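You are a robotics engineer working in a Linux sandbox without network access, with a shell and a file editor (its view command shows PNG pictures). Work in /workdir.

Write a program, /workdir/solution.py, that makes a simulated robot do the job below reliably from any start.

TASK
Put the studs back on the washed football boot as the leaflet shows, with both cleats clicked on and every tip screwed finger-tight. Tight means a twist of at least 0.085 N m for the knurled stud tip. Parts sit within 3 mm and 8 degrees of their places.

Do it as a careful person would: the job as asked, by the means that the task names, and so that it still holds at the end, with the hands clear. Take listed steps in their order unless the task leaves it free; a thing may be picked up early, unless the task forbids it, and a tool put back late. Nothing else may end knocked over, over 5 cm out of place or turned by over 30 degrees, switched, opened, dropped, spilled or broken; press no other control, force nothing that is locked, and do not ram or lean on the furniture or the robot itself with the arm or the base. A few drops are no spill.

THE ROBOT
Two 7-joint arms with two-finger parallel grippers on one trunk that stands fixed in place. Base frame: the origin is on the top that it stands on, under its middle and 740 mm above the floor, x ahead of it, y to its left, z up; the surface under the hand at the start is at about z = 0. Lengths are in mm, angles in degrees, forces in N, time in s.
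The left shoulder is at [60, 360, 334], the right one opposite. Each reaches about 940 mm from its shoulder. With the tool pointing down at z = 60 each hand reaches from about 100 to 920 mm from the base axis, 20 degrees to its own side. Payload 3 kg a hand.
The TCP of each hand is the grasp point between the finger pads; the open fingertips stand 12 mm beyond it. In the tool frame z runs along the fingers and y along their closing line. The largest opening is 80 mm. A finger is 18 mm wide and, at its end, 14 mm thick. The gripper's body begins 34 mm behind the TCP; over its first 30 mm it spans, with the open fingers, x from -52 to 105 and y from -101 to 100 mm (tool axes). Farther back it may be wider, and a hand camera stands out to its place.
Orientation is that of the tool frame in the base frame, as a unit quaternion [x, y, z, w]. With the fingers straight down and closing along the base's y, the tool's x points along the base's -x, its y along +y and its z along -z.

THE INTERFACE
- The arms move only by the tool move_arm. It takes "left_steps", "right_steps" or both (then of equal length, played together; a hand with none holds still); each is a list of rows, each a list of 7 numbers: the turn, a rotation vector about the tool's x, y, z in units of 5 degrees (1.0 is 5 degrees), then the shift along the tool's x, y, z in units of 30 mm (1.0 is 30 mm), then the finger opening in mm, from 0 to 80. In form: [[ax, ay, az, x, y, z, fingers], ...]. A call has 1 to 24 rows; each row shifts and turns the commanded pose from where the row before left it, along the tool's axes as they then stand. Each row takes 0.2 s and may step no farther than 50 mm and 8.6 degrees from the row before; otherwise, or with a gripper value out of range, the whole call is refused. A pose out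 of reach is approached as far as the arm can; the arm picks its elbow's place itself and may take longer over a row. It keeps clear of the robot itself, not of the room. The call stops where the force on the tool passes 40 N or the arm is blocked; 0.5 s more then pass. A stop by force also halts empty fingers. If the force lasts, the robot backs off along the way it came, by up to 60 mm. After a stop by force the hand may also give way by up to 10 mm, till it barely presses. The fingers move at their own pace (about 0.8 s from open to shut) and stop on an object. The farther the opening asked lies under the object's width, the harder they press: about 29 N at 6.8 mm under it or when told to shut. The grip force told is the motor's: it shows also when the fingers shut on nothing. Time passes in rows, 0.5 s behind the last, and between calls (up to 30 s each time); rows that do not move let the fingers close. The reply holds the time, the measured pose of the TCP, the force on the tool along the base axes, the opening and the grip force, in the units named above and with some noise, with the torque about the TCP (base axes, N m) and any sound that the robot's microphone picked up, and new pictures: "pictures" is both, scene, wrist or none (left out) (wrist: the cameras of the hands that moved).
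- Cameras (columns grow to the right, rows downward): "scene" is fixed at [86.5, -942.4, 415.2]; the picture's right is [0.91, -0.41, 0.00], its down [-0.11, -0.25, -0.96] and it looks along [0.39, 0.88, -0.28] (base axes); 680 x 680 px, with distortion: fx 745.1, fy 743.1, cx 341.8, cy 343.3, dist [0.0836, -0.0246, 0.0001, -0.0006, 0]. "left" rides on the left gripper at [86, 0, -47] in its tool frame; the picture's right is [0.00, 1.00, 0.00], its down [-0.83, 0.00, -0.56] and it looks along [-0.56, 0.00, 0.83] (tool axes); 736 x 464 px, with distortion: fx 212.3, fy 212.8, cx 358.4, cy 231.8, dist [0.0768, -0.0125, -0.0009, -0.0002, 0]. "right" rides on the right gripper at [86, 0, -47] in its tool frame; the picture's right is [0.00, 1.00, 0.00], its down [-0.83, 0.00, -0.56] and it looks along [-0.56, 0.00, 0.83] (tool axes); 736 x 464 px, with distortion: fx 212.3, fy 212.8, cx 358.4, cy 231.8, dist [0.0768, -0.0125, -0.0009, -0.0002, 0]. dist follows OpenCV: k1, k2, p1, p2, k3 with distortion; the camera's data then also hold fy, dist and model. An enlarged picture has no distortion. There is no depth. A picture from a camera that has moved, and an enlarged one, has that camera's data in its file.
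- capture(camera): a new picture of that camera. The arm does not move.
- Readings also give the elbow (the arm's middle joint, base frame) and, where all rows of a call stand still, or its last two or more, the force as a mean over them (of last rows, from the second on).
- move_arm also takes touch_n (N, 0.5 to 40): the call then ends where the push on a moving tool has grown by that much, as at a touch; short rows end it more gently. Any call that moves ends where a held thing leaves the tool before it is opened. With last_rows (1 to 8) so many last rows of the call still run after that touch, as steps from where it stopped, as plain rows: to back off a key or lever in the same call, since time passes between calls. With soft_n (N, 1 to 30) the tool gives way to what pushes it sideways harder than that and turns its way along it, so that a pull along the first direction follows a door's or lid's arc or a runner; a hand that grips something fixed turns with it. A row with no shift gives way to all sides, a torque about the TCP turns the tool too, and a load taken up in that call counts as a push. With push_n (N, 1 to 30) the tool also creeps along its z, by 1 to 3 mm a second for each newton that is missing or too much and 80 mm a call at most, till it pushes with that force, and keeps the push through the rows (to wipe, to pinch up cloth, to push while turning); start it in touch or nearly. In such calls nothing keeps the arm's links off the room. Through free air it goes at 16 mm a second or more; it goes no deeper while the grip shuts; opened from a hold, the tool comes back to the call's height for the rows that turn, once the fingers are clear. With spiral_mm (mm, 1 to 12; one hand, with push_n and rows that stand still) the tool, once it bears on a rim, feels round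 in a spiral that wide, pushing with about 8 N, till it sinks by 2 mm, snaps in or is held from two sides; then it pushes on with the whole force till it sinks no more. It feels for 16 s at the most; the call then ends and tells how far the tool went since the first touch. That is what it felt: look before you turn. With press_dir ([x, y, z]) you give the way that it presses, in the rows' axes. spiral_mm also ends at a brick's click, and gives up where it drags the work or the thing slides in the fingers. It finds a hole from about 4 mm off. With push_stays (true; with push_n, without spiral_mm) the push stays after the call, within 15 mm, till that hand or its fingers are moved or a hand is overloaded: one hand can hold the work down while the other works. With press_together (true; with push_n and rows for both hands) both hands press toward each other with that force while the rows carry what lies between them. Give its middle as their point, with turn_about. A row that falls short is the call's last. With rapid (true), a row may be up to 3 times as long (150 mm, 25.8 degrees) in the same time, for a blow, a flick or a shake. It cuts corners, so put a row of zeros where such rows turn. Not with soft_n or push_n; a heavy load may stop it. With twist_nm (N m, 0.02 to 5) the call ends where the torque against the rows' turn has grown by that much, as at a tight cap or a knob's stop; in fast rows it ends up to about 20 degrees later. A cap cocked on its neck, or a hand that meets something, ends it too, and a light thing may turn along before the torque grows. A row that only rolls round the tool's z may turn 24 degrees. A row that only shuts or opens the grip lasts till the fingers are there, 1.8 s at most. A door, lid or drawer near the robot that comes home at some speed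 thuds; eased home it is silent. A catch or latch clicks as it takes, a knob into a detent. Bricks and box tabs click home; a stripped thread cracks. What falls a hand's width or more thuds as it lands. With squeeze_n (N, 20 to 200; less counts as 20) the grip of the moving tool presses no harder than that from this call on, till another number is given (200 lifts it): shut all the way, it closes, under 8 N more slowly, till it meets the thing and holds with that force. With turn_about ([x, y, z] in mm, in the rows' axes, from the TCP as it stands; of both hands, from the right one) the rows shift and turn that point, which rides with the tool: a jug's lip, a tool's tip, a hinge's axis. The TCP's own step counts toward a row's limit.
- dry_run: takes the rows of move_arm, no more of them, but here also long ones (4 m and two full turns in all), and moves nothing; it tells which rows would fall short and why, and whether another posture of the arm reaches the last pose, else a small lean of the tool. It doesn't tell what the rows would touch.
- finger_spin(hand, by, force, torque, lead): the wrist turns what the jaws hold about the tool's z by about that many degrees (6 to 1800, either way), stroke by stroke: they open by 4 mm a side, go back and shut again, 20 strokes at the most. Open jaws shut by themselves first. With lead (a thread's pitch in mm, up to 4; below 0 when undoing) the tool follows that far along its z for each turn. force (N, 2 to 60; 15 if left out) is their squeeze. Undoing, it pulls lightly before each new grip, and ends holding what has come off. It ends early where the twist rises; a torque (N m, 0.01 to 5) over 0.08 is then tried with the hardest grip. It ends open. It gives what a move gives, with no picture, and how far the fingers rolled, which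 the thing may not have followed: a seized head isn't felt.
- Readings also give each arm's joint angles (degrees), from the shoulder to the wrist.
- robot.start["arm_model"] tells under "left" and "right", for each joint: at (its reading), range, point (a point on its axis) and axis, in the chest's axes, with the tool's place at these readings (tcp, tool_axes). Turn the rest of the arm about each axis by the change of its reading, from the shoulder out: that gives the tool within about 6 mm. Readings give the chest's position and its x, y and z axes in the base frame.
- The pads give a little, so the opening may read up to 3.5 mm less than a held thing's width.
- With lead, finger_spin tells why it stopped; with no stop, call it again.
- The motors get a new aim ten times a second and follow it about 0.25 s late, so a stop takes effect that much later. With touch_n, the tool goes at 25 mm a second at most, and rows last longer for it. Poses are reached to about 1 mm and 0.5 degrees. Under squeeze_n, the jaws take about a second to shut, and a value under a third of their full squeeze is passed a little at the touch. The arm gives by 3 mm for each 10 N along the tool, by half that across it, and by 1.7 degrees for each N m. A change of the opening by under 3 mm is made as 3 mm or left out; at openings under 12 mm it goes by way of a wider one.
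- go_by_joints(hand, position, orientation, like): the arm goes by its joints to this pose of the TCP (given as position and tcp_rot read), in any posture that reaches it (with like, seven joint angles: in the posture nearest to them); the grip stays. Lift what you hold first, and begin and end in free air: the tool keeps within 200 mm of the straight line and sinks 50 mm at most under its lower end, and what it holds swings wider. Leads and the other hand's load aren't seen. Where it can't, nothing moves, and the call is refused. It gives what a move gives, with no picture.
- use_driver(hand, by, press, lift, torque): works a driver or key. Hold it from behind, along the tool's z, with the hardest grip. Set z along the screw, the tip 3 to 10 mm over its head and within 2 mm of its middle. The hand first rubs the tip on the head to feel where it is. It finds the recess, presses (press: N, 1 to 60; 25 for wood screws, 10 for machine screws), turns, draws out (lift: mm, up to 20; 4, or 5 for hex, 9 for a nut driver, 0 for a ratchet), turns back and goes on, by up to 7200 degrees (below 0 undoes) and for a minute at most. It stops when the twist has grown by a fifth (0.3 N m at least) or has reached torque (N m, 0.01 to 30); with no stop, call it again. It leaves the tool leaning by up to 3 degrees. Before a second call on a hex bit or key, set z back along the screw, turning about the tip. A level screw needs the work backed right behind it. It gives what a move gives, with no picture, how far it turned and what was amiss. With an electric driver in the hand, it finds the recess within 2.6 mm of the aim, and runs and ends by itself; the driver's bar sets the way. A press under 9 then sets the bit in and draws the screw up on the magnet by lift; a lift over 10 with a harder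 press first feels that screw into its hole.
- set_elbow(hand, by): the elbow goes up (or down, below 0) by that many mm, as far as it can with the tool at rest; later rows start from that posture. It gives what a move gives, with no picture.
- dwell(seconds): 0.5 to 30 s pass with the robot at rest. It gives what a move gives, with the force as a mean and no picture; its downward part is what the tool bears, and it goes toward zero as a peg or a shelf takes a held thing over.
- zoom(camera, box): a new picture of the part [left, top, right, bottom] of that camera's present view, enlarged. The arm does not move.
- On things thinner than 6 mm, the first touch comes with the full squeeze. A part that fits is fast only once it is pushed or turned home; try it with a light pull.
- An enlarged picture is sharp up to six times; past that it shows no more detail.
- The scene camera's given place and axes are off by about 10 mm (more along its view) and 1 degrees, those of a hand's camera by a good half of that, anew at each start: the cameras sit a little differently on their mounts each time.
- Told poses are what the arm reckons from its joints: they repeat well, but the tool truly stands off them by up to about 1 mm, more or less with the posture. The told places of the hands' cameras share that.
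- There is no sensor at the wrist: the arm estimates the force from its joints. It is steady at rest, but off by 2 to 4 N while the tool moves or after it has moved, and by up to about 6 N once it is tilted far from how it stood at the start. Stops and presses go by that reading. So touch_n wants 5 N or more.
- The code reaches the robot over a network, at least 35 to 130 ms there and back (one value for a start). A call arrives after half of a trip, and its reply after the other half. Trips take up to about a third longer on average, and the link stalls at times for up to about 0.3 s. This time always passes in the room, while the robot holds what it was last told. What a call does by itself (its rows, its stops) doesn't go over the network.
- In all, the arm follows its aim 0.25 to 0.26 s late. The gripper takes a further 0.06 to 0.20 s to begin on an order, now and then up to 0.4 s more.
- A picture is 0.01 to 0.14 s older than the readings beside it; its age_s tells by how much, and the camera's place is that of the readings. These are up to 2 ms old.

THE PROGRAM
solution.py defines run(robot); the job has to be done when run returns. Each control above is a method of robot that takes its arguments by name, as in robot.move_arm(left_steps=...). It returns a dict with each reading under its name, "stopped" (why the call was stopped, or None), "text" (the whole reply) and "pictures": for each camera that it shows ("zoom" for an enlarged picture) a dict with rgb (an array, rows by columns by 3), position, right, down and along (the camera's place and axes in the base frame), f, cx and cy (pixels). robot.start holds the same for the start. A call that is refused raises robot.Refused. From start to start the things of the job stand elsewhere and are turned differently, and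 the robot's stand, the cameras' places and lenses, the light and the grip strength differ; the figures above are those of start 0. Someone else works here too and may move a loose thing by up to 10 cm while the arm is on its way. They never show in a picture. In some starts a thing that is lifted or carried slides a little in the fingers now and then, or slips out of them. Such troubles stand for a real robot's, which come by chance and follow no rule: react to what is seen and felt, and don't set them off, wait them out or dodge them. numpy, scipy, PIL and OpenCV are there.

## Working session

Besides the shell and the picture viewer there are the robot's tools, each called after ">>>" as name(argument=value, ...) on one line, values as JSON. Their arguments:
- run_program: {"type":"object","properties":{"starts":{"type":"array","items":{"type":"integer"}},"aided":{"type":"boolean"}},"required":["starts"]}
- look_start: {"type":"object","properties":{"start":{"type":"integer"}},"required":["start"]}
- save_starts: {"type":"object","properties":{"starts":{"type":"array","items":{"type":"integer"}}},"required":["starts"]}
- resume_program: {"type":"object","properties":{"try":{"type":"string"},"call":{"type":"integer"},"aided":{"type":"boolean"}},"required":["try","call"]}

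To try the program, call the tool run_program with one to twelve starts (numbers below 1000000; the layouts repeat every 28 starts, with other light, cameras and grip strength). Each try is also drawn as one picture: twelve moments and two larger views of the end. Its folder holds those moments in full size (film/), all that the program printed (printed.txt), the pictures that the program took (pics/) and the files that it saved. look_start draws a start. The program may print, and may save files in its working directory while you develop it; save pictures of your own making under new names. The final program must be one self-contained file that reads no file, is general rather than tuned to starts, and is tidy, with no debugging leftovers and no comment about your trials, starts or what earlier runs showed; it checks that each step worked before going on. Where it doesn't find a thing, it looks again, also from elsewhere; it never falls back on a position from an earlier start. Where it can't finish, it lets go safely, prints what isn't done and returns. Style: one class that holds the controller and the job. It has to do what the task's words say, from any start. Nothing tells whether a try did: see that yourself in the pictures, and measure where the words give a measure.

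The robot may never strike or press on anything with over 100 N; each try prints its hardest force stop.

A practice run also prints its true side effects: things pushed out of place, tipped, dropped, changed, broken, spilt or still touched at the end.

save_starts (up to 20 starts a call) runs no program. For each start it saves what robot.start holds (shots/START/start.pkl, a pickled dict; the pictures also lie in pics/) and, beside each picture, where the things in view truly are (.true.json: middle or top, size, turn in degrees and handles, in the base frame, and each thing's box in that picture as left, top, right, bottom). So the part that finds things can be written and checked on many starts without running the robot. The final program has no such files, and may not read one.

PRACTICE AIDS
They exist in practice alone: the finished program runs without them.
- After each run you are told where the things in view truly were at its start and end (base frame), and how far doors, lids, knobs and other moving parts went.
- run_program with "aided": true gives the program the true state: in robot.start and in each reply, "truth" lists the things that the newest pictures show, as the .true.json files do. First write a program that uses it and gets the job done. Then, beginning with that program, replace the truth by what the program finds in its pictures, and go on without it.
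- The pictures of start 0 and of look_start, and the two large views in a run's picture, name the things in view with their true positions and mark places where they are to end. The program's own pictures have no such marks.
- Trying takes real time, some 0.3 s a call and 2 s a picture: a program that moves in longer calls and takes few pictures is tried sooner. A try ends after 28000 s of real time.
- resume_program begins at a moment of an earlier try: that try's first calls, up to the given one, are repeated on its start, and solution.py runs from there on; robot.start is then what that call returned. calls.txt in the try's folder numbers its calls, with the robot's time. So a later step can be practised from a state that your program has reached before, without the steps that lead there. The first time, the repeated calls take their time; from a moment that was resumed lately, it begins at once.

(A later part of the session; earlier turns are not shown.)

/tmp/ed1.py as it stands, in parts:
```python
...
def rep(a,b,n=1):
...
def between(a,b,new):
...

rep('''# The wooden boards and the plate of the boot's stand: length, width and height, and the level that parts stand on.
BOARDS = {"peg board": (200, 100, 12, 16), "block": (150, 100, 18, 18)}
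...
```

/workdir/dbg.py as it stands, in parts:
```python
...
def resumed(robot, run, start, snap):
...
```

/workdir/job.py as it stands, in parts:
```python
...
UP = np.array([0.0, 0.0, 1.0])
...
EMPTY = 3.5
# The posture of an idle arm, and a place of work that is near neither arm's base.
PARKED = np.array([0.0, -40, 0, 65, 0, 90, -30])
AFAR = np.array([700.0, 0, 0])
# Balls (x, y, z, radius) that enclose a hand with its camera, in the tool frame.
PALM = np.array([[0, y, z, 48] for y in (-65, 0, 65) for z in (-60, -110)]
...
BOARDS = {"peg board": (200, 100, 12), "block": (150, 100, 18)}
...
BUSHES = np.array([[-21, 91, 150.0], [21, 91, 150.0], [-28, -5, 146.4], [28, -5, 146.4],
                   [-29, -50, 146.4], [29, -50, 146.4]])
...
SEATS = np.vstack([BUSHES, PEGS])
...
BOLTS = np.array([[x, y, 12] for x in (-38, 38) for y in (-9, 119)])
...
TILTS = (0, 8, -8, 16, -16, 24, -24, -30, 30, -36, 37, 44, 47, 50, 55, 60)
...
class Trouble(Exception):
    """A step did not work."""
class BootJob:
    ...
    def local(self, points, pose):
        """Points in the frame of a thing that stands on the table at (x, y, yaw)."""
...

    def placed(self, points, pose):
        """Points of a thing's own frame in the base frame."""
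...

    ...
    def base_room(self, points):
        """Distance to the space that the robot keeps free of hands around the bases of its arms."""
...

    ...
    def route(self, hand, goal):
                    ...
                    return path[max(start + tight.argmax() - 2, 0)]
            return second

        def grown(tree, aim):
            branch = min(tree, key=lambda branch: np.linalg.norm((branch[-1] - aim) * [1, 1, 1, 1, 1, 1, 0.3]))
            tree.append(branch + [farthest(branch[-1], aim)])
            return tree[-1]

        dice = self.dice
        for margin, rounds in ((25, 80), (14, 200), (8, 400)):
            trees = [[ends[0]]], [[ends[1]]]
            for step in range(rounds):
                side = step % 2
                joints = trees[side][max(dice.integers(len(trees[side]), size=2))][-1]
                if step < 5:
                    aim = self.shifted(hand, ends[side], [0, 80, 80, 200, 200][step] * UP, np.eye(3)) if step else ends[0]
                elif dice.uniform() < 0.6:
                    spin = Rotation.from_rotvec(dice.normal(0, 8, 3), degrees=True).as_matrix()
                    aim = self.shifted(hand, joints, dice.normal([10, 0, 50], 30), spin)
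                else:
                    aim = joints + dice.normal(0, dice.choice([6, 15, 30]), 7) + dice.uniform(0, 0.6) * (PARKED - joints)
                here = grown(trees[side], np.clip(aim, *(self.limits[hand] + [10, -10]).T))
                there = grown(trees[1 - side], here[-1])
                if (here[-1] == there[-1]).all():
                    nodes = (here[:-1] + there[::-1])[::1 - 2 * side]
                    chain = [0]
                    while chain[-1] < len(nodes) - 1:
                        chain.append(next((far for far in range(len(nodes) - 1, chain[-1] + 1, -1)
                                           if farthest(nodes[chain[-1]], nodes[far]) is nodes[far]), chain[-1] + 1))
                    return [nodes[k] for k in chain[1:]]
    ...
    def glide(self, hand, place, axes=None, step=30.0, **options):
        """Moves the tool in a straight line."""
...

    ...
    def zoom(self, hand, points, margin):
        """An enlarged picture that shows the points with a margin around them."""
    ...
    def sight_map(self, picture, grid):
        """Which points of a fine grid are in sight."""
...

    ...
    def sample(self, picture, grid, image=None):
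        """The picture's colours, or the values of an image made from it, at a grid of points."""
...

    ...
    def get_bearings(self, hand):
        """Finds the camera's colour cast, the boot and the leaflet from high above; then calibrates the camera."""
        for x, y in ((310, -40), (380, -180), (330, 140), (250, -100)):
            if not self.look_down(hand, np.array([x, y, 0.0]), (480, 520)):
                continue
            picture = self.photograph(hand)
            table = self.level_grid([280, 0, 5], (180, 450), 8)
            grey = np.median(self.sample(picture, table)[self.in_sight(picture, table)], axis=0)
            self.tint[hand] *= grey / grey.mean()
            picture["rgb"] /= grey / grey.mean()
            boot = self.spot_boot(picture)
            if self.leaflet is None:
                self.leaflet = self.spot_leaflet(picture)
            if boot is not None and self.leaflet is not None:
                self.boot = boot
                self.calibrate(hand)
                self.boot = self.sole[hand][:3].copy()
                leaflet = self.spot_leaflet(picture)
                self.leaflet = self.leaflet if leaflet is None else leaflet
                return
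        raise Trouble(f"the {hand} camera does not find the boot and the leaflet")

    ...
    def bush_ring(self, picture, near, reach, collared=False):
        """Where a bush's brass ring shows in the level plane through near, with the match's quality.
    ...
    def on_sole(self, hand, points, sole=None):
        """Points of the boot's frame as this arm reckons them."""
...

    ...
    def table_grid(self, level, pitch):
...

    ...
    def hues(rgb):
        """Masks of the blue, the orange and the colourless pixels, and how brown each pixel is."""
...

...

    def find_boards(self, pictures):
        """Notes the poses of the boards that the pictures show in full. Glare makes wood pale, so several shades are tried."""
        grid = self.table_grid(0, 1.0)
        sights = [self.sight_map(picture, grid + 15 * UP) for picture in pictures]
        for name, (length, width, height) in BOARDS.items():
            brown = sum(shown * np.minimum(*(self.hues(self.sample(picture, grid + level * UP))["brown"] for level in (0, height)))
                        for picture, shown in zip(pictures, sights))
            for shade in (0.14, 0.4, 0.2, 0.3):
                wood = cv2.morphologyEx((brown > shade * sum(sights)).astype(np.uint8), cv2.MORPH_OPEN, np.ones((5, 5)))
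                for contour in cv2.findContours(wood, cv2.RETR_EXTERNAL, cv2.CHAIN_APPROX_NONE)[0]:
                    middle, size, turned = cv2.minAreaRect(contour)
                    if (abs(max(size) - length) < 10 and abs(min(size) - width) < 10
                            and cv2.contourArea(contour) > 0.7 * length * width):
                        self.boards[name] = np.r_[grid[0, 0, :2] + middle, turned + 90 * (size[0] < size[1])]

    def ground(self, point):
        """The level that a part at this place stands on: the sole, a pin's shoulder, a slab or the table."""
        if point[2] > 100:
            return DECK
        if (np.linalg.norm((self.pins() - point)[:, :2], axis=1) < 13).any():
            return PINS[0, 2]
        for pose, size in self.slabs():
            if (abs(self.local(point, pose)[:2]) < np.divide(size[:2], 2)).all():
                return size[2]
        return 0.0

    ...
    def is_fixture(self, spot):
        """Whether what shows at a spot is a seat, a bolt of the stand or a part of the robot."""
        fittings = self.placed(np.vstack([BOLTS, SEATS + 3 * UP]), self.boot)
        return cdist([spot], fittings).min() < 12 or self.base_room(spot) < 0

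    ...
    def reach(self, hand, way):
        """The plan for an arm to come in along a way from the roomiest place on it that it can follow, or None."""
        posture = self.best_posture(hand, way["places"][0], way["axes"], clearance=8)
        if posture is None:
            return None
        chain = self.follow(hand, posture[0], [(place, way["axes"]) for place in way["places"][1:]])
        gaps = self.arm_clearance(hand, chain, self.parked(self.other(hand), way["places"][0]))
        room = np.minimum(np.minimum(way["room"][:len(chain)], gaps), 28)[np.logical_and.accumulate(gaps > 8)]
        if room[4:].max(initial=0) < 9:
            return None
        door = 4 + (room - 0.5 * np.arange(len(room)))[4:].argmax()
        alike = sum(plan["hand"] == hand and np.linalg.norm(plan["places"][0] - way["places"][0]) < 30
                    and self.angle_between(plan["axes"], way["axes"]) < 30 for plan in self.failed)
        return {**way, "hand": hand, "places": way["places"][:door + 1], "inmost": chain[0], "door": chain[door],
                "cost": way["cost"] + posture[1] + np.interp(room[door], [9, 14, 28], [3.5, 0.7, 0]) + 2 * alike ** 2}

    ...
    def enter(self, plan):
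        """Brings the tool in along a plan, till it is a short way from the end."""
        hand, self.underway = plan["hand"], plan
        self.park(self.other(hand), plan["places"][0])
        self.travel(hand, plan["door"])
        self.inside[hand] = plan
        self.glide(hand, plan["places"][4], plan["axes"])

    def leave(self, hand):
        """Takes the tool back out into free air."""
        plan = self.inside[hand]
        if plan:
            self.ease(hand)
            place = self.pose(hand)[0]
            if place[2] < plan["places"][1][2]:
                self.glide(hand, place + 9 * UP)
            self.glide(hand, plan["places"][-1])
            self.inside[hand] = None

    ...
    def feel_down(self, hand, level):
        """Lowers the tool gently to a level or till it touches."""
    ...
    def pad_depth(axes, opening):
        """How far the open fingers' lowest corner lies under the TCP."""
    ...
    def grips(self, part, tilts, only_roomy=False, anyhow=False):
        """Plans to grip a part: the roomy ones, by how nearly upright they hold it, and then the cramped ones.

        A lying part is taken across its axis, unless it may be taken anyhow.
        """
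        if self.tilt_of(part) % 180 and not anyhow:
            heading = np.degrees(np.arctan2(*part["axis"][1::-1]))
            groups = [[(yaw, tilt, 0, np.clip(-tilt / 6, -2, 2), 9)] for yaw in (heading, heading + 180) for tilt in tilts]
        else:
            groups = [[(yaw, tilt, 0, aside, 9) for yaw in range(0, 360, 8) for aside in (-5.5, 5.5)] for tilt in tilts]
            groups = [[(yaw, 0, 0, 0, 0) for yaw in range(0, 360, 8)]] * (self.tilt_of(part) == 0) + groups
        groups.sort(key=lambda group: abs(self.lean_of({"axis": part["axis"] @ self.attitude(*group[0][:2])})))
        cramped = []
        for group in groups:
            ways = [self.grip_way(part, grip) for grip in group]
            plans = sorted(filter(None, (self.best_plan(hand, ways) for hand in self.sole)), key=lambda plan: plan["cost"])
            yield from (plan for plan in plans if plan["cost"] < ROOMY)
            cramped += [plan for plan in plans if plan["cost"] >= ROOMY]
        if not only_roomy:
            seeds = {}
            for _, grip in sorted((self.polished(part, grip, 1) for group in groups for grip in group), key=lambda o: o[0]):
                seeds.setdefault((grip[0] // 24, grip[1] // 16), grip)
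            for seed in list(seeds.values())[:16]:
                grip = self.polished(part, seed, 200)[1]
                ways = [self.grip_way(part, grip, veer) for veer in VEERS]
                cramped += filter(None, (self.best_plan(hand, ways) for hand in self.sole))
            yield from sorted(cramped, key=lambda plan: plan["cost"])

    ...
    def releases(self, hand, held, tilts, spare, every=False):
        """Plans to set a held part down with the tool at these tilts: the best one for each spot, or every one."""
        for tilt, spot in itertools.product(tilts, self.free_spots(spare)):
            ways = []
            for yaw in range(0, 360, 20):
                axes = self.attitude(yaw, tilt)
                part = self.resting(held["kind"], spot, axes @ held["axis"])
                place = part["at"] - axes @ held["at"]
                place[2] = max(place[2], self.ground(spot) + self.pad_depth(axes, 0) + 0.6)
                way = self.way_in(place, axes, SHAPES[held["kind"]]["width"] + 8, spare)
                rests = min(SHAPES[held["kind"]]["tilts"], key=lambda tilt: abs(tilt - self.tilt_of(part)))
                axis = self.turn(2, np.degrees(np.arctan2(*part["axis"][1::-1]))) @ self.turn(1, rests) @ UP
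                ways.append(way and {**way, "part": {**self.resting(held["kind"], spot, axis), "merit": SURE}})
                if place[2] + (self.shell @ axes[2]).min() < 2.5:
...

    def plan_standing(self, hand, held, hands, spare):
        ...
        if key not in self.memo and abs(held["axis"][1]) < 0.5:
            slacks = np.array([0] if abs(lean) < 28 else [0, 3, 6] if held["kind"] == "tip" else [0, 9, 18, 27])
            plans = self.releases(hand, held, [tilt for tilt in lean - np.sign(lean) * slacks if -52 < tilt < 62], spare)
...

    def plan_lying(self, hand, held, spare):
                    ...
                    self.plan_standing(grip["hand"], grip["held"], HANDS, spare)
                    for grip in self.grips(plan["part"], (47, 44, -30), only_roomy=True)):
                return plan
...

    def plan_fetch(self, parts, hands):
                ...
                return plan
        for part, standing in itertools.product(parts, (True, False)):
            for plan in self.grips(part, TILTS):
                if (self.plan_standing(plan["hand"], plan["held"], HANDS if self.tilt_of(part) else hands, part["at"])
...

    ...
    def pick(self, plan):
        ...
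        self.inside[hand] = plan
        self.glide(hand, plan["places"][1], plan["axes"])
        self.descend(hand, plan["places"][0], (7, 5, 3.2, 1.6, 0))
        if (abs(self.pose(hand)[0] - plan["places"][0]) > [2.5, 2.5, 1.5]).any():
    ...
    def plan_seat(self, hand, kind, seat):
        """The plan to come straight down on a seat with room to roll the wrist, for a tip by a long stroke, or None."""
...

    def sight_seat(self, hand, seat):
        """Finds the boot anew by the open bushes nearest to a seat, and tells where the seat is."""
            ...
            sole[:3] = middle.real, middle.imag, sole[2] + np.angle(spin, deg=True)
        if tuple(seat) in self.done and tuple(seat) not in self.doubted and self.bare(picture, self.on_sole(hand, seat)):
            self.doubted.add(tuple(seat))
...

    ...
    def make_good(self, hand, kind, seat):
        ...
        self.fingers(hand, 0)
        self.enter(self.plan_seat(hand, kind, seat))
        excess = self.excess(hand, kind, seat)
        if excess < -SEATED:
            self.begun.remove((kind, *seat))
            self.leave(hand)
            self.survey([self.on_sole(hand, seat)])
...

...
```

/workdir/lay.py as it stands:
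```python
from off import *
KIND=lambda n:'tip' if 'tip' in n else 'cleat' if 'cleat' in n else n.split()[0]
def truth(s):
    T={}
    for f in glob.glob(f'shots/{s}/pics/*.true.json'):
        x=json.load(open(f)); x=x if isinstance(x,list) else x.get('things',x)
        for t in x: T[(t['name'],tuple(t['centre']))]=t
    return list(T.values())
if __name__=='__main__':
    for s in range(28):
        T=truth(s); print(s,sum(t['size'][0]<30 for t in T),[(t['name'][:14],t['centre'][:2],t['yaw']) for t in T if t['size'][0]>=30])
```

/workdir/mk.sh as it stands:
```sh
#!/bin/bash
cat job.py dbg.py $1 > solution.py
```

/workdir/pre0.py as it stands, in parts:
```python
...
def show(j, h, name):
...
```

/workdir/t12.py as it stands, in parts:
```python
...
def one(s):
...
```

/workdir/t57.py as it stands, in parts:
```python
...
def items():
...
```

View /tmp/b.png

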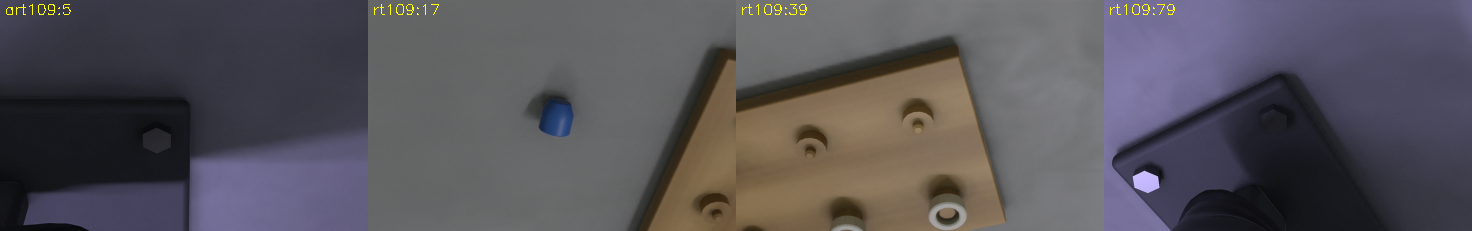

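```bash
cd /workdir && cat > /tmp/ed12.py <<'E'
exec(open('/tmp/ed1.py').read().split("rep('''# The wooden")[0])
# route bounds
rep('''        dice = self.dice
        for margin''','''        dice, bounds = self.dice, self.limits[hand] + [10, -10]
        bounds[5, 0] = min(WRIST_BEND, *ends[:, 5])
        for margin''')
rep('''np.clip(aim, *(self.limits[hand] + [10, -10]).T))''','''np.clip(aim, *bounds.T))''')
rep('''# The posture of an idle arm, and a place of work that is near neither arm's base.
PARKED = np.array([0.0, -40, 0, 65, 0, 90, -30])
AFAR = np.array([700.0, 0, 0])
''','''# The posture of an idle arm, a place of work that is near neither arm's base, and a journey's least bend of the wrist.
PARKED = np.array([0.0, -40, 0, 65, 0, 90, -30])
AFAR = np.array([700.0, 0, 0])
WRIST_BEND = 5.0
''')
# leaflet viewpoint
rep("((310, -40), (380, -180), (330, 140), (250, -100))","((310, -40), (380, -180), (450, -320), (330, 140), (250, -100))")
# boards
between('''    def find_boards(self, pictures):''','''    def ground(self, point):''','''    def find_boards(self, pictures):
        """Notes the poses of the boards that the pictures show in full. Glare makes wood pale, so several shades are tried.

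        A part of the peg board can pass for the block, so the peg board's place is taken first.
        """
        grid = self.table_grid(0, 1.0)
        sights = [self.sight_map(picture, grid + 15 * UP) for picture in pictures]
        known, self.boards = self.boards, {}
        for name, (length, width, height) in BOARDS.items():
            brown = sum(shown * np.minimum(*(self.hues(self.sample(picture, grid + level * UP))["brown"] for level in (0, height)))
                        for picture, shown in zip(pictures, sights))
            poses = [known[name]] if name in known else []
            for shade in (0.14, 0.4, 0.2, 0.3) if pictures else ():
                wood = cv2.morphologyEx((brown > shade * sum(sights)).astype(np.uint8), cv2.MORPH_OPEN, np.ones((5, 5)))
                for contour in cv2.findContours(wood, cv2.RETR_EXTERNAL, cv2.CHAIN_APPROX_NONE)[0]:
                    middle, size, turned = cv2.minAreaRect(contour)
                    if (abs(max(size) - length) < 10 and abs(min(size) - width) < 10
                            and cv2.contourArea(contour) > 0.7 * length * width):
                        poses.append(np.r_[grid[0, 0, :2] + middle, turned + 90 * (size[0] < size[1])])
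            self.boards |= {name: pose for pose in poses
                            if all(np.linalg.norm((pose - other)[:2]) > 90 for other in self.boards.values())}

''')
# fixtures
rep('''        fittings = self.placed(np.vstack([BOLTS, SEATS + 3 * UP]), self.boot)
        return cdist([spot], fittings).min() < 12 or self.base_room(spot) < 0''',
'''        own = self.local(spot, self.boot)
        return cdist([own], SEATS + 3 * UP).min() < 12 or cdist([own], BOLTS).min() < 18 or self.base_room(spot) < 0''')
# ways
rep('''        return {**way, "hand": hand, "places": way["places"][:door + 1], "inmost": chain[0], "door": chain[door],
                "cost": way["cost"] + posture[1] + np.interp(room[door], [9, 14, 28], [3.5, 0.7, 0]) + 2 * alike ** 2}''',
'''        cost = way["cost"] + posture[1] + np.interp(room[door], [9, 14, 28], [3.5, 0.7, 0])
        return {**way, "hand": hand, "places": way["places"][:door + 1], "inmost": chain[0], "door": chain[door],
                "step": 2.5 if way["cost"] > 2 else 30, "cost": cost * (1 + alike / 4) + 2 * alike ** 2}''')
rep('''        self.inside[hand] = plan
        self.glide(hand, plan["places"][4], plan["axes"])
''','''        self.advance(plan, 4)

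    def advance(self, plan, index):
        """Feels its way in to one of a plan's places, the more slowly the tighter the way is."""
        hand = plan["hand"]
        self.inside[hand] = plan
        self.glide(hand, plan["places"][index], plan["axes"], step=min(plan["step"], 5), touch_n=10)
        if self.state["stopped"]:
            raise Trouble(f"the {hand} hand met something")
''')
rep('''                self.glide(hand, place + 9 * UP)
            self.glide(hand, plan["places"][-1])''','''                self.glide(hand, place + 9 * UP, step=plan["step"])
            self.glide(hand, plan["places"][-1], step=plan["step"])''')
rep('''        self.inside[hand] = plan
        self.glide(hand, plan["places"][1], plan["axes"])
        self.descend''','''        self.advance(plan, 1)
        self.descend''')
rep('''        self.glide(hand, plan["places"][1], plan["axes"])
        self.feel_down(hand, plan["places"][0][2] - 1.5)''','''        self.advance(plan, 1)
        self.feel_down(hand, max(plan["places"][0][2] - 1.5, plan["floor"]))''')
rep('''        """Plans to set a held part down with the tool at these tilts: the best one for each spot, or every one."""''',
'''        """Plans to set a held part down with the tool at these tilts: the best one for each spot, or every one.

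        The tool stays above a floor that keeps the fingertips off the ground.
        """''')
rep('''                place[2] = max(place[2], self.ground(spot) + self.pad_depth(axes, 0) + 0.6)
''','''                floor = self.ground(spot) + self.pad_depth(axes, 0) + 1.7
                place[2] = max(place[2], floor)
''')
rep('''ways.append(way and {**way, "part": {**self.resting''','''ways.append(way and {**way, "floor": floor, "part": {**self.resting''')
rep("for aside in (-5.5, 5.5)]","for aside in (-5, 5)]")
rep("else [0, 9, 18, 27])","else [0, 9, 18, 27, 33])")
rep('(47, 44, -30), only_roomy','(50, 47, 44, -30), only_roomy')
rep('''        for part, standing in itertools.product(parts, (True, False)):
            for plan in self.grips(part, TILTS):''','''        for standing, part in itertools.product((True, False), parts):
            for plan in itertools.islice(self.grips(part, TILTS), None if standing else 12):''')
# sighting
between('''    def sight_seat(self, hand, seat):''','''        if tuple(seat) in self.done and tuple(seat) not in self.doubted''','''    def open_bushes(self, seat):
        """The bushes without a tip, the nearest to a seat first."""
        bushes = BUSHES[np.linalg.norm(BUSHES - seat, axis=1).argsort(kind="stable")]
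        return bushes[[self.done.get(tuple(bush)) != "tip" for bush in bushes]]

    def sight_bushes(self, hand, bushes):
        """Finds the boot anew by these open bushes. Tells the picture, or None if too few of them show."""
        picture = self.zoom(hand, self.on_sole(hand, bushes), 20)
        rings = [(bush, *self.bush_ring(picture, self.on_sole(hand, bush), 9, tuple(bush) in self.done)) for bush in bushes]
        pairs = np.array([(self.on_sole(hand, bush), ring) for bush, ring, quality in rings if quality > 0.5])
        if len(pairs) < (len(bushes) + 1) // 2:
            return None
        expected, seen = (pairs @ [1, 1j, 0]).T
        spin = np.exp(1j * np.angle(np.vdot(expected - expected.mean(), seen) + 1))
        for sole in [self.boot, *self.sole.values()]:
            middle = (complex(*sole[:2]) - expected.mean()) * spin + seen.mean()
            sole[:3] = middle.real, middle.imag, sole[2] + np.angle(spin, deg=True)
        return picture

    def sight_seat(self, hand, seat):
        """Tells where a seat is, from a look at it or, for a peg, at the bushes around it."""
        bushes = self.open_bushes(seat)
        picture = self.sight_bushes(hand, bushes[:1 if (bushes[0] == seat).all() else 4])
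        if picture is None:
            self.adrift = True
            raise Trouble("the bushes are not where they were")
''')
rep('''        self.enter(self.plan_seat(hand, kind, seat))
        excess = self.excess(hand, kind, seat)
''','''        self.enter(self.plan_seat(hand, kind, seat))
        if len(self.open_bushes(seat)) > 2:
            self.sight_bushes(hand, self.open_bushes(seat)[1:5])
        excess = self.excess(hand, kind, seat)
''')
open('job.py','w').write(s)
E
cp job.py v/job_ctx11a.py; python3 /tmp/ed12.py && python3 -c "import job"; grep -n "def sight_seat" -A14 job.py; python3 t68.py | tail -5
```

```text
1577:    def sight_seat(self, hand, seat):
1578-        """Tells where a seat is, from a look at it or, for a peg, at the bushes around it."""
1579-        bushes = self.open_bushes(seat)
1580-        picture = self.sight_bushes(hand, bushes[:1 if (bushes[0] == seat).all() else 4])
1581-        if picture is None:
1582-            self.adrift = True
1583-            raise Trouble("the bushes are not where they were")
1584-        if tuple(seat) in self.done and tuple(seat) not in self.doubted and self.bare(picture, self.on_sole(hand, seat)):
1585-            self.doubted.add(tuple(seat))
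1586-            raise Trouble(f"the {NAMES[self.done.pop(tuple(seat))]} has come off its bush")
1587-        return self.on_sole(hand, seat)
1588-
1589-    def bare(self, picture, bush):
1590-        """Whether the green sole shows on both sides of a bush, where a collar would be."""
1591-        away = np.degrees(np.arctan2(*(bush - self.viewpoint(picture)[0])[1::-1]))
[[17, -27, 51, 164, -134, 9, -159], [65, 37, 4, 88, 13, 85, -156]] 2
[[65, -5, -5, 164, -114, 17, -198], [1, -47, 88, 156, -10, 31, -16], [-11, 1, 67, 145, -42, 35, -169], [65, 37, 4, 88, 13, 85, -156]] 3
[[61, -1, 3, 163, -101, 24, -194], [59, -3, 6, 163, -101, 23, -190], [11, -21, 64, 164, -115, 16, -165], [65, 37, 4, 88, 13, 85, -156]] 3
[[42, -11, 22, 163, -108, 18, -186], [19, -41, 72, 162, 6, 33, -52], [31, -2, -30, 132, 3, 97, -92], [65, 37, 4, 88, 13, 85, -156]] 3
[[29, -4, 34, 164, -113, 21, -178], [17, -51, 71, 164, -115, 8, -147], [34, -2, 32, 148, -88, 21, -179], [65, 37, 4, 88, 13, 85, -156]] 2
```

```bash
cd /workdir && grep -E " 148[6-9]\.[0-9] s| 149[0-2]\.[0-9] s" runs/043_start102/calls.txt; LIM=1200 nohup python3 mock.py > /tmp/mock12.txt 2>&1 &
cd /workdir; cat > exp45.py <<'E'

def run(robot):
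    j = resumed(robot, '043', 102, 10); h = 'right'
    seat = BUSHES[2]
    j.loose = [p for p in j.loose if abs(p['at'][0] - 413.5) > 4 or abs(p['at'][1] + 302) > 4]
    j.failed = []
    j.begun.add(('tip', *seat)); j.opening[h] = 0.0
    j.inside[h] = j.plan_seat(h, 'tip', seat)
    j.inside['left'] = None
    j.get_bearings = lambda hand: None; j.take_stock = lambda: None
    try: j.run()
    except Exception: traceback.print_exc(limit=-3)
E
./mk.sh exp45.py
```

```text
677 1486.7 s move_arm
678 1487.5 s move_arm
679 1488.9 s move_arm
680 1489.9 s move_arm
681 1491.7 s move_arm
```

```bash
cd /workdir && cat /tmp/mock12.txt; ps aux | grep mock | head; cat exp45.py; cat mk.sh; wc -l job.py solution.py
```

```text
agent    12793  0.0  0.0   4320  2680 ?        S    21:53   0:00 grep mock

def run(robot):
    j = resumed(robot, '043', 102, 10); h = 'right'
    seat = BUSHES[2]
    j.loose = [p for p in j.loose if abs(p['at'][0] - 413.5) > 4 or abs(p['at'][1] + 302) > 4]
    j.failed = []
    j.begun.add(('tip', *seat)); j.opening[h] = 0.0
    j.inside[h] = j.plan_seat(h, 'tip', seat)
    j.inside['left'] = None
    j.get_bearings = lambda hand: None; j.take_stock = lambda: None
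    try: j.run()
    except Exception: traceback.print_exc(limit=-3)
#!/bin/bash
cat job.py dbg.py $1 > solution.py
  1805 job.py
  1920 solution.py
  3725 total
```

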